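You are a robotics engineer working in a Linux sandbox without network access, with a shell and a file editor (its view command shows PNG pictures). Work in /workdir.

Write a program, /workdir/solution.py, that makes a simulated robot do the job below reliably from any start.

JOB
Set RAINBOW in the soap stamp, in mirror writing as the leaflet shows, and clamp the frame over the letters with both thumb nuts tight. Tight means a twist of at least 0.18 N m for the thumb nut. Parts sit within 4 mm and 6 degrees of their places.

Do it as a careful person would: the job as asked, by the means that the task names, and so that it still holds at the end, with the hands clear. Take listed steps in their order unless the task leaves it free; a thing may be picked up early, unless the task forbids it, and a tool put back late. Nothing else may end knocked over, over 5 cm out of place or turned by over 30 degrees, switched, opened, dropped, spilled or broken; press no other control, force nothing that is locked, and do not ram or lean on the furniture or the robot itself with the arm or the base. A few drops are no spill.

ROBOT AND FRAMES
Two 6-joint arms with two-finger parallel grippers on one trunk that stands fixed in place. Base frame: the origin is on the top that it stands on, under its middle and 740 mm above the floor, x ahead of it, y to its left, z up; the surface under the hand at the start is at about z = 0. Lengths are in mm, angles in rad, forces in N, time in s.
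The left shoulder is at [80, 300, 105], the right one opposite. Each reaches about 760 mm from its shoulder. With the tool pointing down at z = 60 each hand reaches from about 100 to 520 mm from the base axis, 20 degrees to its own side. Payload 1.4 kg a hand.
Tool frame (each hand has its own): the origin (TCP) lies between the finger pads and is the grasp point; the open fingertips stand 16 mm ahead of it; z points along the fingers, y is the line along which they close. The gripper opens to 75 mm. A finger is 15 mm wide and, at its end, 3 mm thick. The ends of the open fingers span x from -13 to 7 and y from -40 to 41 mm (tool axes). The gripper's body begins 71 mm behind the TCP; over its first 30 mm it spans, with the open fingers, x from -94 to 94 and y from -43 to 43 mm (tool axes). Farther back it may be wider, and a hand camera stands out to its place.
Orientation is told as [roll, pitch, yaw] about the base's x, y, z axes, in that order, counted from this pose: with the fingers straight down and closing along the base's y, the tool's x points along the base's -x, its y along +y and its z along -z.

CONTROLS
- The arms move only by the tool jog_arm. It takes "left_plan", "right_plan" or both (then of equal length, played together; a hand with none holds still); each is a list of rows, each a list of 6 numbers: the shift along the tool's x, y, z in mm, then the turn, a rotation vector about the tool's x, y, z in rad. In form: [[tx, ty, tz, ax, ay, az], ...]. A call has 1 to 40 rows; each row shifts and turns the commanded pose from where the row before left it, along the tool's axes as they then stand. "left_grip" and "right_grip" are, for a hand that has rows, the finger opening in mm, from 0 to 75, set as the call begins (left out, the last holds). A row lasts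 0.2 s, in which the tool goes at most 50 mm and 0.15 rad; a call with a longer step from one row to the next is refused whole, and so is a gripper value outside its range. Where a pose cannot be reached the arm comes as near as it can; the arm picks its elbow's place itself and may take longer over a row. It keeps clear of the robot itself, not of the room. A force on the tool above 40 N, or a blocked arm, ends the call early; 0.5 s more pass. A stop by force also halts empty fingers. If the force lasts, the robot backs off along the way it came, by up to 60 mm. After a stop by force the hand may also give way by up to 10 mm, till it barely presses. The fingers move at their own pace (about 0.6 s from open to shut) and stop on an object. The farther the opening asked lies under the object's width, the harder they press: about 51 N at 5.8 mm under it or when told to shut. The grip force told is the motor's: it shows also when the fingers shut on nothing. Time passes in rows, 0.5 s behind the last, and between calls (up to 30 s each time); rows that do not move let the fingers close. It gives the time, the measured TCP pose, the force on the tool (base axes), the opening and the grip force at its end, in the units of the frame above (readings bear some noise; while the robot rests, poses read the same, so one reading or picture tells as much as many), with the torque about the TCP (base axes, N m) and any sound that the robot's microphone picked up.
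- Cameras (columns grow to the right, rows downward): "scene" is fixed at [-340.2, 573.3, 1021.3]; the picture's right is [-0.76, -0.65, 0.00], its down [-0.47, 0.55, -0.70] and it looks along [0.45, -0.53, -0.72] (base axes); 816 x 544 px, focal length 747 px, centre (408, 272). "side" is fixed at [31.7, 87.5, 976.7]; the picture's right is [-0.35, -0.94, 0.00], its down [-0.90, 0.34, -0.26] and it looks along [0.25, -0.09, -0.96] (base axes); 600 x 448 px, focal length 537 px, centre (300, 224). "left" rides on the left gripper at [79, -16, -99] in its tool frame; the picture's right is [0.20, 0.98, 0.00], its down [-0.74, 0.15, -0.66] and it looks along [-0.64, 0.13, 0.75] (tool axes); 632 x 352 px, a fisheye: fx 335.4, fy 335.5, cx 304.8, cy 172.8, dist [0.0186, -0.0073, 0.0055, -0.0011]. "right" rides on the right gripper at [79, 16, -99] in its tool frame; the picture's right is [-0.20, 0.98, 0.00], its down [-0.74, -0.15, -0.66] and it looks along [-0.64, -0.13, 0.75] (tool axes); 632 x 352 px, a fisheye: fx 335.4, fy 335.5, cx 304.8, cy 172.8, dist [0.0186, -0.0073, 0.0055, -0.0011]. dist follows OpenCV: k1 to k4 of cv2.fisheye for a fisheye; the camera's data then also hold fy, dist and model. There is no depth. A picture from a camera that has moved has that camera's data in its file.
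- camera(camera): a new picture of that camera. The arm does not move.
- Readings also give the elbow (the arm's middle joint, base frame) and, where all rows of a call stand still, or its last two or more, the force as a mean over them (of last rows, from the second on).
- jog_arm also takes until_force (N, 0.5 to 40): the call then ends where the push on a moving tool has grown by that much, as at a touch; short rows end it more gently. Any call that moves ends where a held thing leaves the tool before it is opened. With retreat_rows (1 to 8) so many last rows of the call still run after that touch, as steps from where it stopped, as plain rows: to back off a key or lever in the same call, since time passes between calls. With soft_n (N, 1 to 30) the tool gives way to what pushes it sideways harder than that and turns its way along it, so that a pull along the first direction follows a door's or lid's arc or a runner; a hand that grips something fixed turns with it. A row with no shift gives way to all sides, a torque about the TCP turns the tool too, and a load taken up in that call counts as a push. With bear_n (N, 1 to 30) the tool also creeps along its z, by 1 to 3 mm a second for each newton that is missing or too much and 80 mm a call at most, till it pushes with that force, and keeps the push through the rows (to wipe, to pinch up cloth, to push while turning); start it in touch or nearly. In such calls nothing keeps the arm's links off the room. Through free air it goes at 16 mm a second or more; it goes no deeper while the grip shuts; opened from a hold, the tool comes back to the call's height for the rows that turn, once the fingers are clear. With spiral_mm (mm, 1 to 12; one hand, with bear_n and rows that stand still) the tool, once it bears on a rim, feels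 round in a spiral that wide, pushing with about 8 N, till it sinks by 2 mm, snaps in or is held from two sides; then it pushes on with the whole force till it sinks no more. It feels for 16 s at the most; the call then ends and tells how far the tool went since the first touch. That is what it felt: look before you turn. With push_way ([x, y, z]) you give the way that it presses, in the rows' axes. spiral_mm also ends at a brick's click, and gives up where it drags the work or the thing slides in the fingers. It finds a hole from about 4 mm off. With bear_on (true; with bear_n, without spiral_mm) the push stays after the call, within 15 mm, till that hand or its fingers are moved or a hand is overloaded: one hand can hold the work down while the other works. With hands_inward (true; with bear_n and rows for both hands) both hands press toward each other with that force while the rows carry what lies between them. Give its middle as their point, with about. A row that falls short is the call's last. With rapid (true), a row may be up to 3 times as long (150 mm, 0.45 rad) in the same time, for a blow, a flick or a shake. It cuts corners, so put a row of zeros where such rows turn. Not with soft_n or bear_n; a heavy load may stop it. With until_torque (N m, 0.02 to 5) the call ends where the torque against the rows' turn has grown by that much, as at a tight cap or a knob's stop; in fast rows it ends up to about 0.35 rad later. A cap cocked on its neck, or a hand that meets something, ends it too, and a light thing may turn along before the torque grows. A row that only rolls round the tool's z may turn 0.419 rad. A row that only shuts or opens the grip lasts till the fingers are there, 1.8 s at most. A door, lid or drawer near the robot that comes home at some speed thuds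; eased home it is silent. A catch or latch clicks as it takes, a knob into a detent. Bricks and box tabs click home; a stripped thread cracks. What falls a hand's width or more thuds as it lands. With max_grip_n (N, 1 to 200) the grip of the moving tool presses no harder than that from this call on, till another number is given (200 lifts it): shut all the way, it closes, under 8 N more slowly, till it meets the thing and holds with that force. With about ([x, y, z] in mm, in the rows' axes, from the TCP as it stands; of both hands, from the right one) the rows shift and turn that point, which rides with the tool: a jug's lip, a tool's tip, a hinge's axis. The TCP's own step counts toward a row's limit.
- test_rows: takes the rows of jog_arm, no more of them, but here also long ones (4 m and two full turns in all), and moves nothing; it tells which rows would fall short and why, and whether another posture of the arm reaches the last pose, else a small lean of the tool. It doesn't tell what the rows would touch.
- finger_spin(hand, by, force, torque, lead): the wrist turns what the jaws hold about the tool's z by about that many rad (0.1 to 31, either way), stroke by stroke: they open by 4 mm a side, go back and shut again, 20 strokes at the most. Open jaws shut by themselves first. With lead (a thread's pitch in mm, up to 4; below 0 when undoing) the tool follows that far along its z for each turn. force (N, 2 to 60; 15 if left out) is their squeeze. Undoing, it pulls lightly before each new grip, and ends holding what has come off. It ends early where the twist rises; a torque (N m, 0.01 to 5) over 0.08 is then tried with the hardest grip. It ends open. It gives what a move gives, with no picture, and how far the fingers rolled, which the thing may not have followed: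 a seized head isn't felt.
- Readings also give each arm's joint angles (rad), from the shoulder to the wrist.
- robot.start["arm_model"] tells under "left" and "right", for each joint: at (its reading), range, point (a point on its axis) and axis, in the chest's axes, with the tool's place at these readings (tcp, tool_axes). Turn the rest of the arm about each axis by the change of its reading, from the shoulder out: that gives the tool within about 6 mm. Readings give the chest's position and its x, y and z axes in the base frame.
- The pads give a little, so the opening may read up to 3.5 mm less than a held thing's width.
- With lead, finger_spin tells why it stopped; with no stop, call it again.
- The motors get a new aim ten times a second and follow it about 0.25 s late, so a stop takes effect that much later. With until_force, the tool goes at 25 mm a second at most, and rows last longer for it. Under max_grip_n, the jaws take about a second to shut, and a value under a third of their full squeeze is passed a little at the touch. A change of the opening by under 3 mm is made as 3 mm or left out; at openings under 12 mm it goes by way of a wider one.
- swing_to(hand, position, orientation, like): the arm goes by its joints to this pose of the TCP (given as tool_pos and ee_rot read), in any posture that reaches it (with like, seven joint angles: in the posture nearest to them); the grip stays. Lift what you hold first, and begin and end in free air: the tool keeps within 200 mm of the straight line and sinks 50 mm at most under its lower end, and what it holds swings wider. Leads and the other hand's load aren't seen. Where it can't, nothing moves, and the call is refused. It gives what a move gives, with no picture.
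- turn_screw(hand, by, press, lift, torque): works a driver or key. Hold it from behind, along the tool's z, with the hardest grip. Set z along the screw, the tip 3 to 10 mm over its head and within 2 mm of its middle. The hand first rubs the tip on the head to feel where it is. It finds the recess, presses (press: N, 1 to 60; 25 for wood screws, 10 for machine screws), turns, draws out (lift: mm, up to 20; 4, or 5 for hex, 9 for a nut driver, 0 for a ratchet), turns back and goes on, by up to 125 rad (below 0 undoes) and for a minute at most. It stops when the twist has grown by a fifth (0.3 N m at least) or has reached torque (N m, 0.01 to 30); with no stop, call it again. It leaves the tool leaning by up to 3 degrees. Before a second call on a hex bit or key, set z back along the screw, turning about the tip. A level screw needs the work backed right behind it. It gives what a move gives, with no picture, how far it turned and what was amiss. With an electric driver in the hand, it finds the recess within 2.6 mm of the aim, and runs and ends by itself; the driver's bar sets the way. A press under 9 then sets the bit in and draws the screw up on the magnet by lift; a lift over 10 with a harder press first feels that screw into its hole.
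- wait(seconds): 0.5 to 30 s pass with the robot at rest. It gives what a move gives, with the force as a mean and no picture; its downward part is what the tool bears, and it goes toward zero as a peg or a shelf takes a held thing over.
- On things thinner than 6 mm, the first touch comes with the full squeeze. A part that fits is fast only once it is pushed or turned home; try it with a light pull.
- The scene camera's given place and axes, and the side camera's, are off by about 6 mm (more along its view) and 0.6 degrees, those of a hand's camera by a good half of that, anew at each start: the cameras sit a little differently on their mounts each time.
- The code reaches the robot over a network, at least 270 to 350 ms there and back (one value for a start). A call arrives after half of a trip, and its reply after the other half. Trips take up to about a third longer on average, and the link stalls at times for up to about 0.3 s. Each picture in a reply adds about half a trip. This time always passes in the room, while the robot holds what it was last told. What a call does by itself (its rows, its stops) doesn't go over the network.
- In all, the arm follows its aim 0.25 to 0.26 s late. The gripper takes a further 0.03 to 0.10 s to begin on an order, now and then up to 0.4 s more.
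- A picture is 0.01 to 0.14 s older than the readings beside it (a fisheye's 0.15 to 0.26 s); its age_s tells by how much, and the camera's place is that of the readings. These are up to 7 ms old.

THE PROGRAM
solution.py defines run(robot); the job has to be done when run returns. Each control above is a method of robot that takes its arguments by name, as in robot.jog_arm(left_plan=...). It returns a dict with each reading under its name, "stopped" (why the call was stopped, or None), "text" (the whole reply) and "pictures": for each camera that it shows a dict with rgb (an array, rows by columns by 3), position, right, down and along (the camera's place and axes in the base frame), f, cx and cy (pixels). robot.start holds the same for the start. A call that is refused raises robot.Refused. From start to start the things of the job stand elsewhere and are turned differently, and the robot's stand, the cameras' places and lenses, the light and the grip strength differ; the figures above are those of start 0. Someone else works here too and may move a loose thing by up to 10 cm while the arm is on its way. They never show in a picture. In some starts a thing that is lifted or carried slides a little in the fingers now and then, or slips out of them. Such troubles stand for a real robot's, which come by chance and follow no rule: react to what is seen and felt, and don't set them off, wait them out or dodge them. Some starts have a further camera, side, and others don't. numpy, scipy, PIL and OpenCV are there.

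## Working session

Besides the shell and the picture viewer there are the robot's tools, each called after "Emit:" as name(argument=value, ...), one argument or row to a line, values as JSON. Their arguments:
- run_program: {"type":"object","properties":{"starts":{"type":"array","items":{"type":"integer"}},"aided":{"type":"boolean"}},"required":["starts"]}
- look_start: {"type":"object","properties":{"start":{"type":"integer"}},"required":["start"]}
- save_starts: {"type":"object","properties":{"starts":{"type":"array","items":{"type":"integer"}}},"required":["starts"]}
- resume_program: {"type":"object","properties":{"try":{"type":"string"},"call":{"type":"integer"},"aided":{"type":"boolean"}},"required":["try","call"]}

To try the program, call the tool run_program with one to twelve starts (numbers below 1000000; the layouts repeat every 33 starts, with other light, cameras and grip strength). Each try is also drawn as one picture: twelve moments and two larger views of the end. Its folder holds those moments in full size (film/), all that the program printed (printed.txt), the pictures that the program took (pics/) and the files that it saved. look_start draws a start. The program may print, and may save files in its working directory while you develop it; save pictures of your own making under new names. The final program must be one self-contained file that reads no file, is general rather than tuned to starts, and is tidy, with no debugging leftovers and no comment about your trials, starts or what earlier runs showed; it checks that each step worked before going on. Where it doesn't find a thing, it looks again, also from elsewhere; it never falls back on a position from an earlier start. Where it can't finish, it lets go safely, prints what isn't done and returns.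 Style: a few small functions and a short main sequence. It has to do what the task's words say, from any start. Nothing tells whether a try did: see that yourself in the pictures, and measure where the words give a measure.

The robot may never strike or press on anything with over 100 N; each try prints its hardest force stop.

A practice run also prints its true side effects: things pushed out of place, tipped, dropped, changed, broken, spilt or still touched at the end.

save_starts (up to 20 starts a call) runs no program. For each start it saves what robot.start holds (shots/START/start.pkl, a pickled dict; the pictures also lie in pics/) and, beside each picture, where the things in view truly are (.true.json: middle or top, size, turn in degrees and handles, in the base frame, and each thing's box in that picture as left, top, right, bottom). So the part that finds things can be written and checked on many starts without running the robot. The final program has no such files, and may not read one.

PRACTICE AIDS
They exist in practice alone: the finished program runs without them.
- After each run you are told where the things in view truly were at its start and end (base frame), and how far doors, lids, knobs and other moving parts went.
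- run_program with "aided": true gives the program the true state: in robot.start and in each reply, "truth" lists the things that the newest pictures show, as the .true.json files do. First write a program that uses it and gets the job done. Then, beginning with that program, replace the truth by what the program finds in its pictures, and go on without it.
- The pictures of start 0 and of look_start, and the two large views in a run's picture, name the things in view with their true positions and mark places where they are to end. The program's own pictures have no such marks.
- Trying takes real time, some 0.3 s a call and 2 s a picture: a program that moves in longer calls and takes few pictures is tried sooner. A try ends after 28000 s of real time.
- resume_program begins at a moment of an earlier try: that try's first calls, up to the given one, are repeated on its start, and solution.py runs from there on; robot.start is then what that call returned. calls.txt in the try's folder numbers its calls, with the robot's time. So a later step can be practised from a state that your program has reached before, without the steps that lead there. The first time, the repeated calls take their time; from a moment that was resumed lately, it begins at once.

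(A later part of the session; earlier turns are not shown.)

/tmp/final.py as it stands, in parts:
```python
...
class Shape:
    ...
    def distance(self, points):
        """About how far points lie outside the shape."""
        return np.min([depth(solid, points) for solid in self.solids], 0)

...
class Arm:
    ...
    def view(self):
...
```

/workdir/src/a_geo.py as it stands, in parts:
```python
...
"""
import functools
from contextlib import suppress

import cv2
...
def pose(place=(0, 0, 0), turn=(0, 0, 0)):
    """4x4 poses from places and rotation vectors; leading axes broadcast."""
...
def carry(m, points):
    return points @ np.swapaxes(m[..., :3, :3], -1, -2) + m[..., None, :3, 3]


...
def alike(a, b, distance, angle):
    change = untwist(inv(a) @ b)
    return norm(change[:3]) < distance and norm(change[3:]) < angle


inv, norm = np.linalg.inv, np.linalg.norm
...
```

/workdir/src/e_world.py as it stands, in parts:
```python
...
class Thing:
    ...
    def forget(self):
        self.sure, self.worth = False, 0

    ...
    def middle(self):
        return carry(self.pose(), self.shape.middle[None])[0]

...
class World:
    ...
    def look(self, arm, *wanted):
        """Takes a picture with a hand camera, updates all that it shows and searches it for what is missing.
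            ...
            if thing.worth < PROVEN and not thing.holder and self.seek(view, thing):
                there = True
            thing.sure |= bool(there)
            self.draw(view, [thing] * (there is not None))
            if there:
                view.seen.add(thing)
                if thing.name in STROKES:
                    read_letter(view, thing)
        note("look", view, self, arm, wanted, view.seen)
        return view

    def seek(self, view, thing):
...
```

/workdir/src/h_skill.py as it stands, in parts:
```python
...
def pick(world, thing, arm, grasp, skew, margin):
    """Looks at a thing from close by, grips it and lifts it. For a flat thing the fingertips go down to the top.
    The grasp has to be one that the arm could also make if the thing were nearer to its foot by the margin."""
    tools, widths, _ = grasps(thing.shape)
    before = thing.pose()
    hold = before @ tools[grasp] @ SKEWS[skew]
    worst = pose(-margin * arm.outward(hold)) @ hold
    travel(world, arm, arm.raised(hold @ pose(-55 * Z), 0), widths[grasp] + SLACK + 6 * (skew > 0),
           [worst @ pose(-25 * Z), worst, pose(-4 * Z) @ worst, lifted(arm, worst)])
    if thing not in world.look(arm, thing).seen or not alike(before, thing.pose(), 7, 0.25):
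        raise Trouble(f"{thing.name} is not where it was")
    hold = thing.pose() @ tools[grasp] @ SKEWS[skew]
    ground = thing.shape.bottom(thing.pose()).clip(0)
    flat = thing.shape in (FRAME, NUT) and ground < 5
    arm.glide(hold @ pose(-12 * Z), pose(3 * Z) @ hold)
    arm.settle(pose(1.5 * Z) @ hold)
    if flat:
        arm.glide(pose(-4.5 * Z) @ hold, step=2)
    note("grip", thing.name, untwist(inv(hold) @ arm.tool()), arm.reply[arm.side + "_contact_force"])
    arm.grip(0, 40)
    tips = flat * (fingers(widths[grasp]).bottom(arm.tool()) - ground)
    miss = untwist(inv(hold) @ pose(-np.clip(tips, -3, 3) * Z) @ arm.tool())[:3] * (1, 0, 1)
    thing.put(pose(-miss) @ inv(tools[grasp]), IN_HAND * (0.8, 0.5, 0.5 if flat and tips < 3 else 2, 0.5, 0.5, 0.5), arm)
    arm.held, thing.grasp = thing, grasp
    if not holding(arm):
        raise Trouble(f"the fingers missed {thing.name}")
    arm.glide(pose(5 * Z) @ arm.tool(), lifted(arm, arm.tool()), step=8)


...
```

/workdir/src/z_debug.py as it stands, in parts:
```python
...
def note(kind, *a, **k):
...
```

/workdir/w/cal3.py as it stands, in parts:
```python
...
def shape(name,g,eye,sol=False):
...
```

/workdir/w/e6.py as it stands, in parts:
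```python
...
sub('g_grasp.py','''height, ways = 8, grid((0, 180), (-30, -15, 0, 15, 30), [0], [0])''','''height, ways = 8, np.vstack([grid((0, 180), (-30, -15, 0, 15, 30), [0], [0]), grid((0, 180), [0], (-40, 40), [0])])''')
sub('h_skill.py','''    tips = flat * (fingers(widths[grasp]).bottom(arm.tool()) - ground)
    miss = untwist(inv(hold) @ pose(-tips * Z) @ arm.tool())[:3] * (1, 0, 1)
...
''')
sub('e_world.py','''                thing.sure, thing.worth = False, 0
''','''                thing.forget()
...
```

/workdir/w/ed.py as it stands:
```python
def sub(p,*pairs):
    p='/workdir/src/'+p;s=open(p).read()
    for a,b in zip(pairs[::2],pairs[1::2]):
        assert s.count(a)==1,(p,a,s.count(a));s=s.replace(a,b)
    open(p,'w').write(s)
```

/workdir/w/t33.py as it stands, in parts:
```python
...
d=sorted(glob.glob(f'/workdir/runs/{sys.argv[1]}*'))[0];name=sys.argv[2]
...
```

Emit:
run_program(
  starts=[67,68,70,72,73,74,77,78,79,81,83,85],
  aided=true,
)

```text
start 67: the program ran to its end; ended at 2308 s after 797 calls; force stops 0; side effects: none; picture: runs/051_start67/film.png
truly, at the start (base frame, mm): red letter block middle [351.0, -116.0, 15.0], turned 90.0 degrees; orange letter block middle [307.0, 246.0, 15.0], turned 163.0 degrees; yellow letter block middle [418.0, 88.0, 15.0], turned -10.0 degrees; green letter block middle [205.0, 319.0, 15.0], turned 69.0 degrees; teal letter block middle [376.0, -45.0, 15.0], turned 10.0 degrees; blue letter block middle [237.0, 384.0, 15.0], turned -3.0 degrees; purple letter block middle [159.0, 86.0, 15.0], turned -150.0 degrees; clamp frame middle [194.0, -91.0, 4.0], turned 3.0 degrees; thumb nut middle [415.0, 158.0, 6.0], turned 132.0 degrees; thumb nut middle [128.0, 168.0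, 6.0], turned -87.0 degrees; red soap arch middle [298.0, -242.0, 27.0], turned -86.0 degrees; yellow soap arch middle [355.0, -400.0, 20.0], turned -93.0 degrees; rainbow leaflet middle [529.0, -400.0, 133.0], turned -90.0 degrees; green soap arch middle [213.0, -258.0, 17.0], turned -94.0 degrees; rainbow mould middle [240.0, -400.0, 20.0], turned -90.0 degrees; stamp leaflet middle [569.0, 111.0, 133.0], turned -84.0 degrees
truly, at the end (base frame, mm): red letter block middle [216.0, 20.0, 30.0], turned -91.0 degrees; orange letter block middle [217.0, 34.0, 30.0], turned -91.0 degrees; yellow letter block middle [217.0, 46.0, 30.0], turned 89.0 degrees; green letter block middle [217.0, 58.0, 30.0], turned 89.0 degrees; teal letter block middle [217.0, 71.0, 30.0], turned -91.0 degrees; blue letter block middle [217.0, 85.0, 30.0], turned -91.0 degrees; purple letter block middle [217.0, 100.0, 30.0], turned -91.0 degrees; clamp frame middle [217.0, 62.0, 27.0], turned 89.0 degrees; thumb nut middle [218.0, 149.0, 37.0], turned 133.0 degrees; thumb nut middle [216.0, -27.0, 37.0], turned -103.0 degrees; rainbow mould middle [240.0, -400.0, 20.0], turned -90.0 degrees; blue soap arch middle [215.0, -540.0, 13.0], turned -85.0 degrees; orange soap arch middle [300.0, -555.0, 24.0], turned -87.0 degrees; yellow soap arch middle [355.0, -400.0, 20.0], turned -93.0 degrees; green soap arch middle [213.0, -258.0, 17.0], turned -94.0 degrees; red soap arch middle [298.0, -242.0, 27.0], turned -86.0 degrees
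RAINBOW is set and clamped.
cpu 110 MB 275

start 68: the program ran to its end; ended at 1154 s after 397 calls; force stops 0; side effects: none; picture: runs/051_start68/film.png
truly, at the start (base frame, mm): red letter block middle [364.0, -42.0, 15.0], turned -80.0 degrees; orange letter block middle [304.0, -267.0, 15.0], turned 179.0 degrees; yellow letter block middle [343.0, 53.0, 15.0], turned -113.0 degrees; green letter block middle [257.0, 135.0, 15.0], turned -4.0 degrees; teal letter block middle [342.0, -132.0, 15.0], turned 92.0 degrees; blue letter block middle [175.0, 253.0, 15.0], turned 110.0 degrees; purple letter block middle [150.0, 135.0, 15.0], turned -117.0 degrees; clamp frame middle [244.0, -204.0, 4.0], turned -4.0 degrees; thumb nut middle [94.0, -12.0, 6.0], turned -155.0 degrees; thumb nut middle [25.0, 99.0, 6.0], turned -125.0 degrees; red soap arch middle [248.0, -342.0, 27.0], turned -86.0 degrees; stamp leaflet middle [508.0, -26.0, 133.0], turned -92.0 degrees; letter rack middle [265.0, -40.0, 6.0], turned -90.0 degrees; green soap arch middle [163.0, -358.0, 17.0], turned -94.0 degrees; rainbow leaflet middle [479.0, -500.0, 133.0], turned -90.0 degrees; soap stamp body middle [167.0, -40.0, 20.0], turned -90.0 degrees
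truly, at the end (base frame, mm): red letter block middle [166.0, -82.0, 31.0], turned -90.0 degrees; orange letter block middle [166.0, -69.0, 31.0], turned -90.0 degrees; yellow letter block middle [166.0, -57.0, 31.0], turned -90.0 degrees; green letter block middle [166.0, -45.0, 31.0], turned -90.0 degrees; teal letter block middle [166.0, -31.0, 31.0], turned -90.0 degrees; blue letter block middle [166.0, -18.0, 31.0], turned -90.0 degrees; purple letter block middle [166.0, -2.0, 31.0], turned -90.0 degrees; clamp frame middle [166.0, -39.0, 27.0], turned 90.0 degrees; thumb nut middle [94.0, -12.0, 6.0], turned -155.0 degrees; thumb nut middle [25.0, 99.0, 6.0], turned -125.0 degrees; rainbow mould middle [190.0, -500.0, 20.0], turned -90.0 degrees; yellow soap arch middle [305.0, -500.0, 20.0], turned -93.0 degrees; green soap arch middle [163.0, -358.0, 17.0], turned -94.0 degrees; red soap arch middle [248.0, -342.0, 27.0], turned -86.0 degrees; blue soap arch middle [165.0, -640.0, 13.0], turned -85.0 degrees; orange soap arch middle [250.0, -655.0, 24.0], turned -87.0 degrees
Trying again: nut 1 is not where it was.
Trying again: nut 1 is not where it was.
Trying again: nut 1 is not where it was.
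Trying again: nut 1 is not where it was.
Trying again: nut 1 is not where it was.
Trying again: nut 1 is not where it was.
Trying again: nut 1 is not where it was.
Trying again: nut 1 is not where it was.
Trying again: nut 1 is not where it was.
Trying again: nut 1 is not where it was.
Trying again: nut 1 is not where it was.
Trying again: nut 1 is not where it was.
Not done: starting the nuts, tightening the nuts (nut 1 could not be put in its place).
cpu 90 MB 272

start 70: the program ran to its end; ended at 2043 s after 726 calls; force stops 0; side effects: none; picture: runs/051_start70/film.png
truly, at the start (base frame, mm): red letter block middle [378.0, -351.0, 15.0], turned 62.0 degrees; orange letter block middle [116.0, 128.0, 15.0], turned 113.0 degrees; yellow letter block middle [60.0, -112.0, 15.0], turned 144.0 degrees; green letter block middle [204.0, 5.0, 15.0], turned 103.0 degrees; teal letter block middle [396.0, -185.0, 15.0], turned -169.0 degrees; blue letter block middle [204.0, -359.0, 15.0], turned 133.0 degrees; purple letter block middle [336.0, 87.0, 15.0], turned -54.0 degrees; clamp frame middle [231.0, -296.0, 4.0], turned 5.0 degrees; thumb nut middle [388.0, -87.0, 6.0], turned 129.0 degrees; thumb nut middle [12.0, -77.0, 6.0], turned 85.0 degrees; red soap arch middle [298.0, -442.0, 27.0], turned -86.0 degrees; stamp leaflet middle [532.0, -129.0, 133.0], turned -91.0 degrees; letter rack middle [315.0, -140.0, 6.0], turned -90.0 degrees; soap stamp body middle [217.0, -140.0, 20.0], turned -90.0 degrees; green soap arch middle [213.0, -458.0, 17.0], turned -94.0 degrees; yellow soap arch middle [355.0, -600.0, 20.0], turned -93.0 degrees
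truly, at the end (base frame, mm): red letter block middle [217.0, -181.0, 30.0], turned -91.0 degrees; orange letter block middle [217.0, -168.0, 30.0], turned -91.0 degrees; yellow letter block middle [217.0, -156.0, 30.0], turned -91.0 degrees; green letter block middle [217.0, -144.0, 30.0], turned 89.0 degrees; teal letter block middle [217.0, -130.0, 30.0], turned -91.0 degrees; blue letter block middle [217.0, -116.0, 30.0], turned -91.0 degrees; purple letter block middle [218.0, -101.0, 30.0], turned -91.0 degrees; clamp frame middle [218.0, -139.0, 27.0], turned 89.0 degrees; thumb nut middle [216.0, -227.0, 37.0], turned -71.0 degrees; thumb nut middle [218.0, -51.0, 37.0], turned 39.0 degrees; green soap arch middle [213.0, -458.0, 17.0], turned -94.0 degrees; red soap arch middle [298.0, -442.0, 27.0], turned -86.0 degrees; rainbow mould middle [240.0, -600.0, 20.0], turned -90.0 degrees; yellow soap arch middle [355.0, -600.0, 20.0], turned -93.0 degrees; blue soap arch middle [215.0, -740.0, 13.0], turned -85.0 degrees; orange soap arch middle [300.0, -755.0, 24.0], turned -87.0 degrees
RAINBOW is set and clamped.
cpu 85 MB 273

start 72: the program ran to its end; ended at 2040 s after 720 calls; force stops 0; side effects: none; picture: runs/051_start72/film.png
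truly, at the start (base frame, mm): red letter block middle [314.0, -248.0, 15.0], turned -68.0 degrees; orange letter block middle [79.0, 53.0, 15.0], turned -126.0 degrees; yellow letter block middle [207.0, 122.0, 15.0], turned -120.0 degrees; green letter block middle [382.0, -90.0, 15.0], turned 80.0 degrees; teal letter block middle [385.0, 33.0, 15.0], turned 146.0 degrees; blue letter block middle [379.0, -232.0, 15.0], turned 88.0 degrees; purple letter block middle [366.0, 113.0, 15.0], turned -134.0 degrees; clamp frame middle [318.0, -299.0, 4.0], turned -2.0 degrees; thumb nut middle [387.0, -42.0, 6.0], turned 58.0 degrees; thumb nut middle [156.0, 137.0, 6.0], turned 15.0 degrees; red soap arch middle [298.0, -392.0, 27.0], turned -86.0 degrees; green soap arch middle [213.0, -408.0, 17.0], turned -94.0 degrees; letter rack middle [315.0, -90.0, 6.0], turned -90.0 degrees; yellow soap arch middle [355.0, -550.0, 20.0], turned -93.0 degrees; rainbow leaflet middle [529.0, -550.0, 133.0], turned -90.0 degrees; stamp leaflet middle [537.0, 35.0, 133.0], turned -90.0 degrees
truly, at the end (base frame, mm): red letter block middle [217.0, -130.0, 30.0], turned -91.0 degrees; orange letter block middle [217.0, -117.0, 30.0], turned -90.0 degrees; yellow letter block middle [217.0, -105.0, 30.0], turned -91.0 degrees; green letter block middle [217.0, -93.0, 30.0], turned 89.0 degrees; teal letter block middle [217.0, -79.0, 30.0], turned -91.0 degrees; blue letter block middle [217.0, -66.0, 30.0], turned 89.0 degrees; purple letter block middle [218.0, -50.0, 30.0], turned -91.0 degrees; clamp frame middle [218.0, -89.0, 27.0], turned 89.0 degrees; thumb nut middle [216.0, -177.0, 36.0], turned -131.0 degrees; thumb nut middle [218.0, -1.0, 37.0], turned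 -13.0 degrees; green soap arch middle [213.0, -408.0, 17.0], turned -94.0 degrees; rainbow mould middle [240.0, -550.0, 20.0], turned -90.0 degrees; red soap arch middle [298.0, -392.0, 27.0], turned -86.0 degrees; yellow soap arch middle [355.0, -550.0, 20.0], turned -93.0 degrees; blue soap arch middle [215.0, -690.0, 13.0], turned -85.0 degrees; orange soap arch middle [300.0, -705.0, 24.0], turned -87.0 degrees
RAINBOW is set and clamped.
cpu 80 MB 270

start 73: the program ran to its end; ended at 2244 s after 799 calls; force stops 0; side effects: none; picture: runs/051_start73/film.png
truly, at the start (base frame, mm): red letter block middle [350.0, -160.0, 7.0], turned 123.0 degrees; orange letter block middle [387.0, 115.0, 15.0], turned 38.0 degrees; yellow letter block middle [379.0, -99.0, 15.0], turned 52.0 degrees; green letter block middle [271.0, 174.0, 15.0], turned 107.0 degrees; teal letter block middle [232.0, -290.0, 15.0], turned -86.0 degrees; blue letter block middle [276.0, 120.0, 15.0], turned -108.0 degrees; purple letter block middle [144.0, 66.0, 15.0], turned -161.0 degrees; clamp frame middle [244.0, -204.0, 4.0], turned -3.0 degrees; thumb nut middle [72.0, 88.0, 6.0], turned -35.0 degrees; thumb nut middle [143.0, 146.0, 6.0], turned 91.0 degrees; red soap arch middle [298.0, -342.0, 27.0], turned -86.0 degrees; green soap arch middle [213.0, -358.0, 17.0], turned -94.0 degrees; yellow soap arch middle [355.0, -500.0, 20.0], turned -93.0 degrees; rainbow leaflet middle [529.0, -500.0, 133.0], turned -90.0 degrees; rainbow mould middle [240.0, -500.0, 20.0], turned -90.0 degrees; letter rack middle [315.0, -40.0, 6.0], turned -90.0 degrees
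truly, at the end (base frame, mm): red letter block middle [217.0, -82.0, 30.0], turned -91.0 degrees; orange letter block middle [217.0, -69.0, 30.0], turned -91.0 degrees; yellow letter block middle [217.0, -57.0, 30.0], turned 90.0 degrees; green letter block middle [217.0, -45.0, 30.0], turned 89.0 degrees; teal letter block middle [217.0, -31.0, 30.0], turned -91.0 degrees; blue letter block middle [217.0, -18.0, 30.0], turned -91.0 degrees; purple letter block middle [218.0, -2.0, 30.0], turned -91.0 degrees; clamp frame middle [218.0, -41.0, 27.0], turned 89.0 degrees; thumb nut middle [216.0, -128.0, 36.0], turned -73.0 degrees; thumb nut middle [218.0, 48.0, 37.0], turned 160.0 degrees; rainbow mould middle [240.0, -500.0, 20.0], turned -90.0 degrees; green soap arch middle [213.0, -358.0, 17.0], turned -94.0 degrees; yellow soap arch middle [355.0, -500.0, 20.0], turned -93.0 degrees; blue soap arch middle [215.0, -640.0, 13.0], turned -85.0 degrees; red soap arch middle [298.0, -342.0, 27.0], turned -86.0 degrees; orange soap arch middle [300.0, -655.0, 24.0], turned -87.0 degrees
Trying again: the fingers missed R.
RAINBOW is set and clamped.
cpu 106 MB 311

start 74: the program ran to its end; ended at 1771 s after 635 calls; force stops 0; side effects: none; picture: runs/051_start74/film.png
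truly, at the start (base frame, mm): red letter block middle [287.0, -229.0, 15.0], turned 114.0 degrees; orange letter block middle [223.0, 103.0, 15.0], turned -94.0 degrees; yellow letter block middle [116.0, -162.0, 15.0], turned 87.0 degrees; green letter block middle [114.0, 93.0, 15.0], turned 104.0 degrees; teal letter block middle [378.0, -178.0, 15.0], turned 164.0 degrees; blue letter block middle [269.0, -111.0, 15.0], turned -156.0 degrees; purple letter block middle [214.0, 18.0, 15.0], turned -52.0 degrees; clamp frame middle [228.0, -322.0, 4.0], turned 5.0 degrees; thumb nut middle [135.0, -47.0, 6.0], turned 167.0 degrees; thumb nut middle [379.0, -76.0, 6.0], turned -5.0 degrees; stamp leaflet middle [531.0, -155.0, 133.0], turned -94.0 degrees; red soap arch middle [298.0, -442.0, 27.0], turned -86.0 degrees; letter rack middle [322.0, -124.0, 6.0], turned -88.0 degrees; soap stamp body middle [217.0, -140.0, 20.0], turned -90.0 degrees; green soap arch middle [213.0, -458.0, 17.0], turned -94.0 degrees; yellow soap arch middle [355.0, -600.0, 20.0], turned -93.0 degrees
truly, at the end (base frame, mm): red letter block middle [217.0, -180.0, 30.0], turned -91.0 degrees; orange letter block middle [217.0, -167.0, 30.0], turned -91.0 degrees; yellow letter block middle [217.0, -155.0, 30.0], turned 89.0 degrees; green letter block middle [217.0, -143.0, 30.0], turned 89.0 degrees; teal letter block middle [218.0, -129.0, 30.0], turned -91.0 degrees; blue letter block middle [218.0, -116.0, 30.0], turned -90.0 degrees; purple letter block middle [218.0, -100.0, 30.0], turned -91.0 degrees; clamp frame middle [218.0, -139.0, 27.0], turned 89.0 degrees; thumb nut middle [218.0, -51.0, 37.0], turned 109.0 degrees; thumb nut middle [216.0, -227.0, 36.0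], turned -162.0 degrees; green soap arch middle [213.0, -458.0, 17.0], turned -94.0 degrees; red soap arch middle [298.0, -442.0, 27.0], turned -86.0 degrees; rainbow mould middle [240.0, -600.0, 20.0], turned -90.0 degrees; yellow soap arch middle [355.0, -600.0, 20.0], turned -93.0 degrees; blue soap arch middle [215.0, -740.0, 13.0], turned -85.0 degrees; orange soap arch middle [300.0, -755.0, 24.0], turned -87.0 degrees
RAINBOW is set and clamped.
cpu 79 MB 272

start 77: the program ran to its end; ended at 1608 s after 619 calls; force stops 0; side effects: none; picture: runs/051_start77/film.png
truly, at the start (base frame, mm): red letter block middle [328.0, 45.0, 15.0], turned -128.0 degrees; orange letter block middle [217.0, 19.0, 15.0], turned 33.0 degrees; yellow letter block middle [266.0, -105.0, 10.0], turned 102.0 degrees; green letter block middle [286.0, 207.0, 15.0], turned 27.0 degrees; teal letter block middle [115.0, -164.0, 15.0], turned 46.0 degrees; blue letter block middle [116.0, 217.0, 15.0], turned 104.0 degrees; purple letter block middle [330.0, -130.0, 9.0], turned 119.0 degrees; clamp frame middle [250.0, -105.0, 4.0], turned 12.0 degrees; thumb nut middle [321.0, 252.0, 6.0], turned 90.0 degrees; thumb nut middle [81.0, 35.0, 6.0], turned 48.0 degrees; red soap arch middle [248.0, -242.0, 27.0], turned -86.0 degrees; rainbow leaflet middle [486.0, -398.0, 133.0], turned -91.0 degrees; stamp leaflet middle [497.0, 111.0, 133.0], turned -95.0 degrees; yellow soap arch middle [305.0, -400.0, 20.0], turned -93.0 degrees; green soap arch middle [163.0, -258.0, 17.0], turned -94.0 degrees; rainbow mould middle [190.0, -400.0, 20.0], turned -90.0 degrees
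truly, at the end (base frame, mm): red letter block middle [167.0, 18.0, 31.0], turned -90.0 degrees; orange letter block middle [167.0, 31.0, 31.0], turned -90.0 degrees; yellow letter block middle [167.0, 43.0, 31.0], turned 90.0 degrees; green letter block middle [167.0, 55.0, 31.0], turned 90.0 degrees; teal letter block middle [167.0, 69.0, 31.0], turned -90.0 degrees; blue letter block middle [167.0, 82.0, 31.0], turned 90.0 degrees; purple letter block middle [167.0, 98.0, 31.0], turned -90.0 degrees; clamp frame middle [167.0, 60.0, 27.0], turned 90.0 degrees; thumb nut middle [321.0, 252.0, 6.0], turned 90.0 degrees; thumb nut middle [81.0, 35.0, 6.0], turned 48.0 degrees; orange soap arch middle [250.0, -555.0, 24.0], turned -87.0 degrees; blue soap arch middle [165.0, -540.0, 13.0], turned -85.0 degrees; rainbow mould middle [190.0, -400.0, 20.0], turned -90.0 degrees; yellow soap arch middle [305.0, -400.0, 20.0], turned -93.0 degrees; green soap arch middle [163.0, -258.0, 17.0], turned -94.0 degrees; red soap arch middle [248.0, -242.0, 27.0], turned -86.0 degrees
Trying again: the fingers missed W.
Trying again: nut 1 is not where it was.
Trying again: nut 1 is not where it was.
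Trying again: nut 1 is not where it was.
Trying again: nut 1 is not where it was.
Trying again: nut 1 is not where it was.
Trying again: nut 1 is not where it was.
Trying again: nut 1 is not where it was.
Trying again: nut 1 is not where it was.
Trying again: nut 1 is not where it was.
Not done: starting the nuts, tightening the nuts (nut 1 could not be put in its place).
cpu 160 MB 325

start 78: the program ran to its end; ended at 1985 s after 711 calls; force stops 0; side effects: none; picture: runs/051_start78/film.png
truly, at the start (base frame, mm): red letter block middle [261.0, 174.0, 15.0], turned 157.0 degrees; orange letter block middle [401.0, -174.0, 15.0], turned -46.0 degrees; yellow letter block middle [240.0, 106.0, 15.0], turned -111.0 degrees; green letter block middle [388.0, -27.0, 15.0], turned -72.0 degrees; teal letter block middle [403.0, -126.0, 15.0], turned -2.0 degrees; blue letter block middle [294.0, 105.0, 15.0], turned 104.0 degrees; purple letter block middle [377.0, 89.0, 15.0], turned -53.0 degrees; clamp frame middle [273.0, -275.0, 4.0], turned 174.0 degrees; thumb nut middle [151.0, -177.0, 6.0], turned -13.0 degrees; thumb nut middle [253.0, 60.0, 6.0], turned -157.0 degrees; red soap arch middle [298.0, -392.0, 27.0], turned -86.0 degrees; green soap arch middle [213.0, -408.0, 17.0], turned -94.0 degrees; letter rack middle [315.0, -90.0, 6.0], turned -90.0 degrees; stamp leaflet middle [563.0, -98.0, 133.0], turned -87.0 degrees; yellow soap arch middle [355.0, -550.0, 20.0], turned -93.0 degrees; rainbow leaflet middle [529.0, -550.0, 133.0], turned -90.0 degrees
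truly, at the end (base frame, mm): red letter block middle [217.0, -131.0, 30.0], turned -91.0 degrees; orange letter block middle [217.0, -117.0, 30.0], turned -91.0 degrees; yellow letter block middle [217.0, -105.0, 30.0], turned -91.0 degrees; green letter block middle [217.0, -93.0, 30.0], turned -91.0 degrees; teal letter block middle [217.0, -80.0, 30.0], turned -91.0 degrees; blue letter block middle [217.0, -66.0, 30.0], turned 89.0 degrees; purple letter block middle [218.0, -51.0, 30.0], turned -91.0 degrees; clamp frame middle [218.0, -89.0, 27.0], turned -91.0 degrees; thumb nut middle [216.0, -177.0, 36.0], turned 154.0 degrees; thumb nut middle [218.0, -1.0, 37.0], turned 174.0 degrees; green soap arch middle [213.0, -408.0, 17.0], turned -94.0 degrees; rainbow mould middle [240.0, -550.0, 20.0], turned -90.0 degrees; red soap arch middle [298.0, -392.0, 27.0], turned -86.0 degrees; yellow soap arch middle [355.0, -550.0, 20.0], turned -93.0 degrees; blue soap arch middle [215.0, -690.0, 13.0], turned -85.0 degrees; orange soap arch middle [300.0, -705.0, 24.0], turned -87.0 degrees
RAINBOW is set and clamped.
cpu 82 MB 274

start 79: the program ran to its end; ended at 2060 s after 704 calls; force stops 0; side effects: none; picture: runs/051_start79/film.png
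truly, at the start (base frame, mm): red letter block middle [365.0, -31.0, 15.0], turned 39.0 degrees; orange letter block middle [161.0, 127.0, 15.0], turned -3.0 degrees; yellow letter block middle [283.0, -273.0, 15.0], turned -51.0 degrees; green letter block middle [363.0, -249.0, 15.0], turned -79.0 degrees; teal letter block middle [44.0, -96.0, 15.0], turned -90.0 degrees; blue letter block middle [248.0, 104.0, 15.0], turned 6.0 degrees; purple letter block middle [308.0, 123.0, 15.0], turned 42.0 degrees; clamp frame middle [298.0, -331.0, 4.0], turned 14.0 degrees; thumb nut middle [297.0, 13.0, 6.0], turned 119.0 degrees; thumb nut middle [152.0, -61.0, 6.0], turned 154.0 degrees; red soap arch middle [298.0, -442.0, 27.0], turned -86.0 degrees; letter rack middle [315.0, -140.0, 6.0], turned -90.0 degrees; soap stamp body middle [217.0, -140.0, 20.0], turned -90.0 degrees; stamp leaflet middle [506.0, -41.0, 133.0], turned -88.0 degrees; green soap arch middle [213.0, -458.0, 17.0], turned -94.0 degrees; yellow soap arch middle [355.0, -600.0, 20.0], turned -93.0 degrees
truly, at the end (base frame, mm): red letter block middle [217.0, -183.0, 30.0], turned -91.0 degrees; orange letter block middle [217.0, -169.0, 30.0], turned -91.0 degrees; yellow letter block middle [217.0, -157.0, 30.0], turned 89.0 degrees; green letter block middle [217.0, -145.0, 30.0], turned 89.0 degrees; teal letter block middle [217.0, -132.0, 30.0], turned -91.0 degrees; blue letter block middle [218.0, -118.0, 30.0], turned 90.0 degrees; purple letter block middle [218.0, -103.0, 30.0], turned -90.0 degrees; clamp frame middle [218.0, -142.0, 27.0], turned 90.0 degrees; thumb nut middle [216.0, -229.0, 36.0], turned -53.0 degrees; thumb nut middle [218.0, -53.0, 37.0], turned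 -164.0 degrees; green soap arch middle [213.0, -458.0, 17.0], turned -94.0 degrees; red soap arch middle [298.0, -442.0, 27.0], turned -86.0 degrees; rainbow mould middle [240.0, -600.0, 20.0], turned -90.0 degrees; yellow soap arch middle [355.0, -600.0, 20.0], turned -93.0 degrees; blue soap arch middle [215.0, -740.0, 13.0], turned -85.0 degrees; orange soap arch middle [300.0, -755.0, 24.0], turned -87.0 degrees
RAINBOW is set and clamped.
cpu 99 MB 272

start 81: the program ran to its end; ended at 1995 s after 714 calls; force stops 0; side effects: none; picture: runs/051_start81/film.png
truly, at the start (base frame, mm): red letter block middle [154.0, 74.0, 15.0], turned -67.0 degrees; orange letter block middle [393.0, -84.0, 15.0], turned 108.0 degrees; yellow letter block middle [290.0, -163.0, 15.0], turned 141.0 degrees; green letter block middle [353.0, -276.0, 15.0], turned 171.0 degrees; teal letter block middle [359.0, -148.0, 15.0], turned 168.0 degrees; blue letter block middle [126.0, -179.0, 15.0], turned -93.0 degrees; purple letter block middle [269.0, 103.0, 15.0], turned 118.0 degrees; clamp frame middle [290.0, -212.0, 4.0], turned 0.0 degrees; thumb nut middle [395.0, 29.0, 6.0], turned -30.0 degrees; thumb nut middle [100.0, 126.0, 6.0], turned -25.0 degrees; red soap arch middle [298.0, -342.0, 27.0], turned -86.0 degrees; green soap arch middle [213.0, -358.0, 17.0], turned -94.0 degrees; yellow soap arch middle [355.0, -500.0, 20.0], turned -93.0 degrees; rainbow leaflet middle [529.0, -500.0, 133.0], turned -90.0 degrees; rainbow mould middle [240.0, -500.0, 20.0], turned -90.0 degrees; letter rack middle [315.0, -40.0, 6.0], turned -90.0 degrees
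truly, at the end (base frame, mm): red letter block middle [217.0, -81.0, 30.0], turned -91.0 degrees; orange letter block middle [217.0, -68.0, 30.0], turned -91.0 degrees; yellow letter block middle [217.0, -55.0, 30.0], turned -91.0 degrees; green letter block middle [217.0, -43.0, 30.0], turned -90.0 degrees; teal letter block middle [217.0, -30.0, 30.0], turned -90.0 degrees; blue letter block middle [217.0, -16.0, 30.0], turned -90.0 degrees; purple letter block middle [218.0, 0.0, 30.0], turned -90.0 degrees; clamp frame middle [218.0, -40.0, 27.0], turned 89.0 degrees; thumb nut middle [216.0, -127.0, 36.0], turned 146.0 degrees; thumb nut middle [218.0, 49.0, 37.0], turned 31.0 degrees; rainbow mould middle [240.0, -500.0, 20.0], turned -90.0 degrees; green soap arch middle [213.0, -358.0, 17.0], turned -94.0 degrees; red soap arch middle [298.0, -342.0, 27.0], turned -86.0 degrees; yellow soap arch middle [355.0, -500.0, 20.0], turned -93.0 degrees; blue soap arch middle [215.0, -640.0, 13.0], turned -85.0 degrees; orange soap arch middle [300.0, -655.0, 24.0], turned -87.0 degrees
RAINBOW is set and clamped.
cpu 87 MB 271

start 83: the program ran to its end; ended at 2253 s after 762 calls; force stops 0; side effects: none; picture: runs/051_start83/film.png
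truly, at the start (base frame, mm): red letter block middle [380.0, 138.0, 15.0], turned 93.0 degrees; orange letter block middle [391.0, 58.0, 15.0], turned 87.0 degrees; yellow letter block middle [293.0, 178.0, 15.0], turned 75.0 degrees; green letter block middle [399.0, 214.0, 15.0], turned -106.0 degrees; teal letter block middle [87.0, -21.0, 15.0], turned -57.0 degrees; blue letter block middle [234.0, 245.0, 15.0], turned 132.0 degrees; purple letter block middle [381.0, -85.0, 15.0], turned -44.0 degrees; clamp frame middle [210.0, -199.0, 4.0], turned -1.0 degrees; thumb nut middle [371.0, 10.0, 6.0], turned 9.0 degrees; thumb nut middle [141.0, 28.0, 6.0], turned -21.0 degrees; red soap arch middle [298.0, -292.0, 27.0], turned -86.0 degrees; yellow soap arch middle [355.0, -450.0, 20.0], turned -93.0 degrees; rainbow leaflet middle [529.0, -450.0, 133.0], turned -90.0 degrees; green soap arch middle [213.0, -308.0, 17.0], turned -94.0 degrees; rainbow mould middle [240.0, -450.0, 20.0], turned -90.0 degrees; stamp leaflet middle [576.0, 46.0, 133.0], turned -100.0 degrees
truly, at the end (base frame, mm): red letter block middle [217.0, -30.0, 30.0], turned -91.0 degrees; orange letter block middle [217.0, -16.0, 30.0], turned -91.0 degrees; yellow letter block middle [217.0, -4.0, 30.0], turned 89.0 degrees; green letter block middle [217.0, 8.0, 30.0], turned -91.0 degrees; teal letter block middle [217.0, 21.0, 30.0], turned -91.0 degrees; blue letter block middle [217.0, 35.0, 30.0], turned 89.0 degrees; purple letter block middle [218.0, 50.0, 30.0], turned -91.0 degrees; clamp frame middle [218.0, 11.0, 27.0], turned 89.0 degrees; thumb nut middle [216.0, -78.0, 36.0], turned -154.0 degrees; thumb nut middle [218.0, 98.0, 37.0], turned -15.0 degrees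; rainbow mould middle [240.0, -450.0, 20.0], turned -90.0 degrees; blue soap arch middle [215.0, -590.0, 13.0], turned -85.0 degrees; orange soap arch middle [300.0, -605.0, 24.0], turned -87.0 degrees; yellow soap arch middle [355.0, -450.0, 20.0], turned -93.0 degrees; green soap arch middle [213.0, -308.0, 17.0], turned -94.0 degrees; red soap arch middle [298.0, -292.0, 27.0], turned -86.0 degrees
RAINBOW is set and clamped.
cpu 110 MB 273

start 85: the program ran to its end; ended at 2217 s after 773 calls; force stops 0; side effects: none; picture: runs/051_start85/film.png
truly, at the start (base frame, mm): red letter block middle [410.0, 300.0, 15.0], turned 29.0 degrees; orange letter block middle [260.0, 207.0, 15.0], turned -84.0 degrees; yellow letter block middle [384.0, -79.0, 15.0], turned 168.0 degrees; green letter block middle [163.0, -13.0, 15.0], turned 177.0 degrees; teal letter block middle [364.0, 21.0, 15.0], turned -2.0 degrees; blue letter block middle [159.0, 259.0, 15.0], turned 5.0 degrees; purple letter block middle [343.0, 243.0, 15.0], turned 177.0 degrees; clamp frame middle [205.0, -141.0, 4.0], turned -176.0 degrees; thumb nut middle [152.0, 121.0, 6.0], turned -57.0 degrees; thumb nut middle [71.0, 128.0, 6.0], turned 91.0 degrees; red soap arch middle [298.0, -242.0, 27.0], turned -86.0 degrees; yellow soap arch middle [355.0, -400.0, 20.0], turned -93.0 degrees; rainbow leaflet middle [532.0, -400.0, 133.0], turned -90.0 degrees; green soap arch middle [213.0, -258.0, 17.0], turned -94.0 degrees; rainbow mould middle [240.0, -400.0, 20.0], turned -90.0 degrees; stamp leaflet middle [553.0, 76.0, 133.0], turned -89.0 degrees
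truly, at the end (base frame, mm): red letter block middle [216.0, 19.0, 30.0], turned -90.0 degrees; orange letter block middle [216.0, 33.0, 30.0], turned -91.0 degrees; yellow letter block middle [217.0, 45.0, 30.0], turned -91.0 degrees; green letter block middle [217.0, 57.0, 30.0], turned 89.0 degrees; teal letter block middle [217.0, 71.0, 30.0], turned -91.0 degrees; blue letter block middle [217.0, 84.0, 30.0], turned 89.0 degrees; purple letter block middle [217.0, 100.0, 30.0], turned -91.0 degrees; clamp frame middle [217.0, 61.0, 27.0], turned -91.0 degrees; thumb nut middle [216.0, -28.0, 37.0], turned -128.0 degrees; thumb nut middle [218.0, 148.0, 37.0], turned 16.0 degrees; rainbow mould middle [240.0, -400.0, 20.0], turned -90.0 degrees; blue soap arch middle [215.0, -540.0, 13.0], turned -85.0 degrees; orange soap arch middle [300.0, -555.0, 24.0], turned -87.0 degrees; yellow soap arch middle [355.0, -400.0, 20.0], turned -93.0 degrees; green soap arch middle [213.0, -258.0, 17.0], turned -94.0 degrees; red soap arch middle [298.0, -242.0, 27.0], turned -86.0 degrees
Trying again: the right arm was stopped: out of reach.
RAINBOW is set and clamped.
cpu 103 MB 275
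```

```bash
cd /workdir/runs; for s in 68 77; do echo == $s; grep -o -E '(\?nut 1\[[^ ]*|nut 1(!!)? [^ ]*)' 051_start$s/dbg.txt | head -24 | tr '\n' ';'; echo; sed -n '/mount nut 1/,$p' 051_start$s/dbg.txt | grep -v test_rows | cut -c1-220 | head -24; done
```

```text
== 68
?nut 1[489,-72].54;nut 1 .37m.50/1/.60/3;?nut 1[343,56].60;nut 1!! .56m.54/1/.48/1;?nut 1[252,11].41;?nut 1[259,44].39;?nut 1[89,-7].63;nut 1 .44m.59/1/.95/2;?nut 1[255,-60].50;?nut 1[253,-60].49;?nut 1[267,-20].47;?nut 1[268,9].46;?nut 1[261,-115].45;?nut 1[97,-12].80;nut 1 .85m.79/1/.98/0;nut 1 at;nut 1 right;nut 1 right;nut 1 left;nut 1 is;nut 1 right;nut 1 is;nut 1 left;nut 1 is;
==== mount nut 1 at call 300
plan nut 1 right 188 direct cost=2.3 skew=0 direct=2.3 least=1.6 tool=[[-0.0, -0.0, -1.0], [0.0, 0.0, 18.0]]
trouble the robot is in the way of its right arm
plan nut 1 right 206 direct cost=2.5 skew=0 direct=2.5 least=1.6 tool=[[-0.0, -0.0, -1.0], [0.0, 0.0, 18.0]]
trouble the robot is in the way of its right arm
plan nut 1 left 62 direct cost=2.7 skew=0 direct=2.7 least=1.6 tool=[[0.0, 0.0, -1.0], [-0.0, -0.0, 18.0]]
#61 c323 look l [ 89. -11.  73.] ['nut 1']: stamp!! .02m.15/.22/.49/3 rack .54m.63/.66/1/9
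trouble nut 1 is not where it was
plan nut 1 right 170 direct cost=2.8 skew=0 direct=2.8 least=1.6 tool=[[-0.0, 0.0, -1.0], [0.0, -0.0, 18.0]]
#62 c330 look r [ 89. -11.  74.] ['nut 1']: stamp!! .00m.21/.28/.89/3 rack .48m.58/.60/1/3
trouble nut 1 is not where it was
plan nut 1 left 80 direct cost=3.5 skew=0 direct=3.5 least=1.6 tool=[[0.0, 0.0, -1.0], [-0.0, -0.0, 18.0]]
#63 c337 look l [ 91. -13.  73.] ['nut 1']: stamp!! -.02m.14/.24/.46/4 rack .59m.55/.40/1/2
trouble nut 1 is not where it was
plan nut 1 left 44 direct cost=3.7 skew=0 direct=3.7 least=1.6 tool=[[0.0, 0.0, -1.0], [-0.0, -0.0, 18.0]]
#64 c340 look l [ 91. -14.  73.] ['nut 1']: rack .54m.68/1/.99/3
trouble nut 1 is not where it was
plan nut 1 right 171 direct cost=4.1 skew=0 direct=4.1 least=1.6 tool=[[-0.0, 0.0, -1.0], [0.0, -0.0, 19.5]]
#65 c347 look r [ 93. -10.  75.] ['nut 1']: stamp!! -.04m.18/.26/.85/1 rack .49m.59/.61/1/0
trouble nut 1 is not where it was
plan nut 1 left 81 direct cost=4.9 skew=0 direct=4.9 least=1.6 tool=[[0.0, 0.0, -1.0], [-0.0, -0.0, 19.5]]
#66 c354 look l [ 89. -12.  75.] ['nut 1']: stamp!! -.02m.15/.23/.58/2 rack .52m.53/.40/1/1
trouble nut 1 is not where it was
plan nut 1 left 45 direct cost=5.1 skew=0 direct=5.1 least=1.6 tool=[[0.0, 0.0, -1.0], [-0.0, -0.0, 19.5]]
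== 77
?nut 1[442,-77].59;nut 1 .46m.55/1/.75/2;?nut 1[476,-24].53;?nut 1[72,31].72;nut 1 .61m.66/1/.95/2;nut 1 .66m.52/.42/.63/5;nut 1 .92m.49/.21/.52/2;nut 1 .90m.66/.55/.91/4;nut 1 .88m.81/.94/1/6;nut 1 .92m.71/.67/1/1;nut 1 .77m.64/.62/1/0;nut 1 .91m.70/.62/.83/0;nut 1 .76m.50/.33/.85/2;nut 1 .87m.73/.78/1/1;nut 1 .87m.72/.72/1/0;nut 1 .97m.77/.88/1/1;nut 1 .96m.71/.77/1/0;nut 1 .63m.58/.64/1/1;nut 1 at;nut 1 left;nut 1 right;nut 1 right;nut 1 right;nut 1 left;
==== mount nut 1 at call 435
plan nut 1 left 134 direct cost=2.4 skew=0 direct=2.4 least=1.6 tool=[[-0.0, 0.0, -1.0], [0.0, -0.0, 18.0]]
trouble the robot is in the way of its left arm
plan nut 1 right 224 direct cost=2.7 skew=0 direct=2.7 least=1.6 tool=[[-0.0, -0.0, -1.0], [0.0, 0.0, 18.0]]
trouble the robot is in the way of its right arm
plan nut 1 right 134 direct cost=3.5 skew=0 direct=3.5 least=1.6 tool=[[-0.0, 0.0, -1.0], [0.0, -0.0, 18.0]]
trouble the robot is in the way of its right arm
plan nut 1 right 242 direct cost=3.6 skew=0 direct=3.6 least=1.6 tool=[[-0.0, -0.0, -1.0], [0.0, 0.0, 18.0]]
trouble the robot is in the way of its right arm
plan nut 1 left 135 direct cost=5.7 skew=0 direct=5.7 least=1.6 tool=[[-0.0, 0.0, -1.0], [0.0, -0.0, 19.5]]
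trouble the robot is in the way of its left arm
plan nut 1 right 225 direct cost=6.0 skew=0 direct=6.0 least=1.6 tool=[[-0.0, -0.0, -1.0], [0.0, 0.0, 19.5]]
#81 c485 look r [78. 35. 76.] ['nut 1']: stamp!! .06m.20/.25/.88/1 rack .48m.57/.62/1/0
trouble nut 1 is not where it was
plan nut 1 left 118 [ 155. -135.    0.] cost=6.0 skew=0 direct=6.8 least=1.6 tool=[[0.1, -0.2, -1.0], [-0.9, 1.5, 17.8]]
trouble the robot is in the way of its left arm
plan nut 1 left 137 [ 140. -135.    0.] cost=6.7 skew=0 direct=6.8 least=1.6 tool=[[0.1, -0.1, -1.0], [-1.5, 1.3, 19.3]]
trouble the robot is in the way of its left arm
plan nut 1 right 244 [ 155. -135.    0.] cost=6.8 skew=0 direct=6.8 least=1.6 tool=[[0.0, 0.2, -1.0], [-0.3, -1.7, 17.8]]
trouble the robot is in the way of its right arm
plan nut 1 right 135 direct cost=6.8 skew=0 direct=6.8 least=1.6 tool=[[-0.0, 0.0, -1.0], [0.0, -0.0, 19.5]]
trouble the robot is in the way of its right arm
plan nut 1 left 116 direct cost=6.9 skew=0 direct=6.9 least=1.6 tool=[[-0.0, 0.0, -1.0], [0.0, -0.0, 18.0]]
trouble the robot is in the way of its left arm
```

```bash
cd /workdir/w; python crops.py 051_start68 61 62; cat crops.py
```

```text
# crops.py RUN n... : central crops of debug pictures
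import sys,cv2,glob,numpy as np
d=glob.glob(f'/workdir/runs/{sys.argv[1]}')[0];ims=[]
for n in sys.argv[2:]:
    im=cv2.imread(glob.glob(f'{d}/dbg/{int(n):03d}_*')[0])[40:520,330:930];im=cv2.resize(im,None,fx=.66,fy=.66,interpolation=cv2.INTER_AREA);cv2.putText(im,n,(4,14),0,.5,(0,255,255),1);ims.append(im)
while len(ims)%4 and len(ims)>4: ims.append(ims[0]*0)
cv2.imwrite('/workdir/w/m1.png',np.vstack([np.hstack(ims[i:i+4]) for i in range(0,len(ims),4)]))
```

View /workdir/w/m1.png

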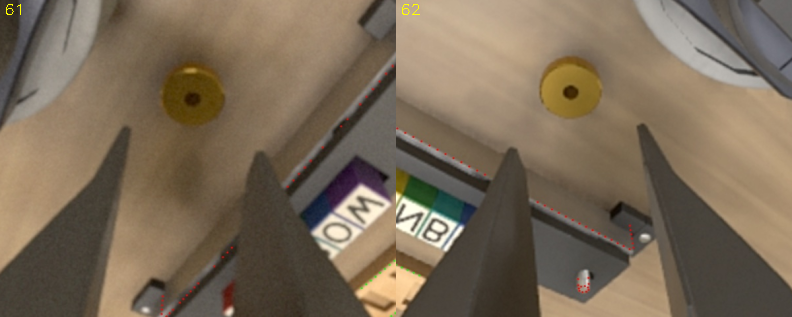

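```bash
cd /workdir/w; export OMP_NUM_THREADS=1; for s in 68 77; do python t33.py 051_start$s "nut 1" | grep -E '^(nut|frame|rack|stamp)'; grep -n -E 'nut [12]' ../runs/051_start$s/dbg.txt | grep '#' | head -9 | python3 -c "
import sys,re
for l in sys.stdin: print(l.split(']')[0]+']', ' '.join(m.group(0) for m in re.finditer(r'\?nut \d\[\S*|nut \d(!!)? [-.\d]\S*',l)))"; done
```

```text
stamp [164.8 -41.   20.3] [-0. -1.  0.] True None
frame [164.7 -39.6  26.7] [ 0.    1.   -0.01] True stamp
nut 1 [ 91.9 -12.6   6. ] [-0.67 -0.74 -0.  ] True None
nut 2 [ 92.  -12.6   6.6] [ 0.85 -0.53  0.  ] True None
rack [263.2 -41.4   6.1] [-0. -1.  0.] True None
1:#0 c9 look r [309. -72. 178.] ?nut 1[489,-72].54 nut 1 .37m.50/1/.60/3 ?nut 2[486,-71].54 nut 2 .34m.49/1/.60/2
2:#1 c12 look r [ 300. -131.  167.] ?nut 1[343,56].60 nut 1!! .56m.54/1/.48/1 ?nut 1[252,11].41 ?nut 1[259,44].39 ?nut 2[342,57].60 nut 2!! .58m.55/1/.48/1 ?nut 2[259,44].39 ?nut 2[254,16].39
3:#2 c15 look r [249. -47. 171.] ?nut 1[89,-7].63 nut 1 .44m.59/1/.95/2 ?nut 2[344,51].53 nut 2 .50m.49/.95/.77/0
4:#3 c18 look r [140.  10. 168.] ?nut 1[255,-60].50 ?nut 1[253,-60].49 ?nut 1[267,-20].47 ?nut 1[268,9].46 ?nut 1[261,-115].45 ?nut 2[254,-84].50 ?nut 2[253,-59].49 ?nut 2[268,-21].47 ?nut 2[261,-116].46 ?nut 2[265,8].45
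5:#4 c21 look r [ 23. -98. 177.] ?nut 1[97,-12].80 nut 1 .85m.79/1/.98/0
6:#5 c24 look r [  80. -140.  170.] ?nut 2[252,-43].47 ?nut 2[251,-70].46 ?nut 2[249,-94].45 ?nut 2[257,-116].42 ?nut 2[246,-144].41
7:#6 c27 look r [ 194. -198.  175.] ?nut 2[267,-92].48 ?nut 2[271,-146].44 ?nut 2[271,-59].44 ?nut 2[270,-119].42 ?nut 2[253,-33].42 ?nut 2[254,-126].40
8:#7 c30 look r [ 249. -343.  179.] ?nut 2[454,-343].39
10:#9 c36 look r [ 170. -403.  172.] ?nut 2[290,-532].44
stamp [164.4  60.   20.3] [-0.01 -1.    0.  ] True None
frame [165.1  60.2  26.8] [-0.01 -1.    0.01] True stamp
nut 1 [77.8 35.   6. ] [-0.99 -0.1   0.  ] True None
nut 2 [77.5 35.3  6.1] [-0.59 -0.81  0.  ] True None
rack [262.5  60.1   5.6] [-0. -1.  0.] True None
1:#0 c9 look r [310. -72. 174.] ?nut 1[442,-77].59 nut 1 .46m.55/1/.75/2 ?nut 2[447,-71].60 nut 2!! .43m.53/1/.57/1
2:#1 c12 look r [ 303. -133.  166.] ?nut 1[476,-24].53 ?nut 2[471,-28].52 nut 2 .43m.49/1/.68/1
3:#2 c15 look r [248. -52. 165.] ?nut 1[72,31].72 nut 1 .61m.66/1/.95/2 ?nut 2[471,-30].45
4:#3 c18 look r [140.   4. 168.] ?nut 2[260,-97].59 nut 2!! .75m.53/.67/.36/0 ?nut 2[260,-96].59 nut 2!! .72m.50/.68/.45/1
5:#4 c21 look r [  29. -107.  174.] ?nut 2[76,30].71 nut 2 .84m.71/.78/.92/0
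14:#14 c51 look l [253.  56. 168.] nut 1 .66m.52/.42/.63/5
33:#27 c100 look l [165.  15.  97.] nut 1 .92m.49/.21/.52/2
45:#32 c132 look r [160.  45.  87.] nut 1 .90m.66/.55/.91/4
57:#36 c156 look r [121. -88.  66.] nut 1 .88m.81/.94/1/6
```

```bash
cd /workdir/w; cat > e.py <<'E'
from ed import sub
sub('a_geo.py','import functools\n','import functools\nimport itertools\n')
sub('e_world.py','''        note("look", view, self, arm, wanted, view.seen)
        return view
''','''        self.forget_doubles()
        note("look", view, self, arm, wanted, view.seen)
        return view

    def forget_doubles(self):
        """Of two small things that are thought to be in the same place, the less certain one is sought anew."""
        small = sorted((thing for thing in self.blocks + self.nuts if thing.sure), key=lambda thing: thing.worth + bool(thing.holder))
        for worse, better in itertools.combinations(small, 2):
            if not worse.holder and better.shape.distance(carry(inv(better.pose()), worse.middle()[None])) < 0:
                note("double", worse.name, better.name)
                worse.forget()
''')
sub('h_skill.py','''    if thing not in world.look(arm, thing).seen or not alike(before, thing.pose(), 7, 0.25):
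''','''    if thing not in world.look(arm, thing).seen:
        thing.forget()
    if not thing.sure or not alike(before, thing.pose(), 7, 0.25):
''')
E
python e.py; python resume.py 051_start77 "nut 1"; cd ../runs; grep -B4 -A3 -E '^trouble the fingers missed' 051_start7[37]/dbg.txt | cut -c1-260
```

```text
051_start77 call 435 247564
051_start73/dbg.txt-==== mount R at call 75
051_start73/dbg.txt-plan R left 188 [275. 240.   0.] cost=17.6 skew=7 direct=inf least=1.2 tool=[[-0.7, 0.0, -0.7], [15.9, 0.0, 29.1]]
051_start73/dbg.txt-#24 c79 look l [ 364. -108.   51.] ['R']: frame .61m.58/.57/.71/8 rack!! .32m.31/.43/.43/9 R .86m.77/.98/.90/0 [+.14] I .61m.61/1/.66/4
051_start73/dbg.txt-grip R [-2.09 -0.83 -1.34 -0.01 -0.01  0.01] [1.9, -1.9, -1.2]
051_start73/dbg.txt:trouble the fingers missed R
051_start73/dbg.txt-#25 c94 look r [ 339. -157.  115.] ['R']: frame .94m.49/.20/1/2 rack!! .60m.57/.95/.22/12 ?rack[309,-41].78 rack .71m.76/.94/.97/0 I .80m.66/.63/.90/1 ?R[333,-180]L.80 R .90m.81/1/.83/2
051_start73/dbg.txt-plan R left 202 [305. 240.   2.] cost=12.6 skew=0 direct=inf least=1.2 tool=[[-0.9, 0.0, -0.5], [14.4, 0.0, 23.0]]
051_start73/dbg.txt-#26 c102 look l [ 327. -130.   65.] ['R']: stamp .65m.38/.18/.82/3 frame .86m.79/.93/1/2 rack .39m.35/.24/1/3 R .92m.77/.82/.84/0 I .71m.71/1/.71/4 B .74m.70/1/.80/2 [+.37]
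--
051_start77/dbg.txt-==== mount W at call 325
051_start77/dbg.txt-plan W right 854 [ 335. -150.    8.] cost=17.1 skew=0 direct=inf least=2.7 tool=[[1.0, -0.0, -0.0], [-10.0, 0.0, 22.0]]
051_start77/dbg.txt-#63 c329 look r [ 327. -138.   75.] ['W']: frame .90m.85/.85/1/3 W .87m.78/1/.67/2 [+.92]
051_start77/dbg.txt-grip W [ 0.62 -0.55 -1.28  0.    0.   -0.  ] [3.8, 2.8, 0.2]
051_start77/dbg.txt:trouble the fingers missed W
051_start77/dbg.txt-#64 c338 look r [ 328. -132.  116.] ['W']: stamp .34m.24/.15/.97/2 frame .97m.69/.39/1/1 rack .69m.77/1/.96/1 ?W[320,-118]L.81 W .92m.80/1/.60/1
051_start77/dbg.txt-plan W right 54 [ 335. -150.    8.] cost=18.0 skew=0 direct=inf least=2.6 tool=[[1.0, 0.0, -0.0], [-13.5, 0.0, 22.5]]
051_start77/dbg.txt-#65 c341 look r [ 319. -150.   79.] ['W']: frame .94m.62/.34/.99/3 W .86m.80/1/.77/5
```

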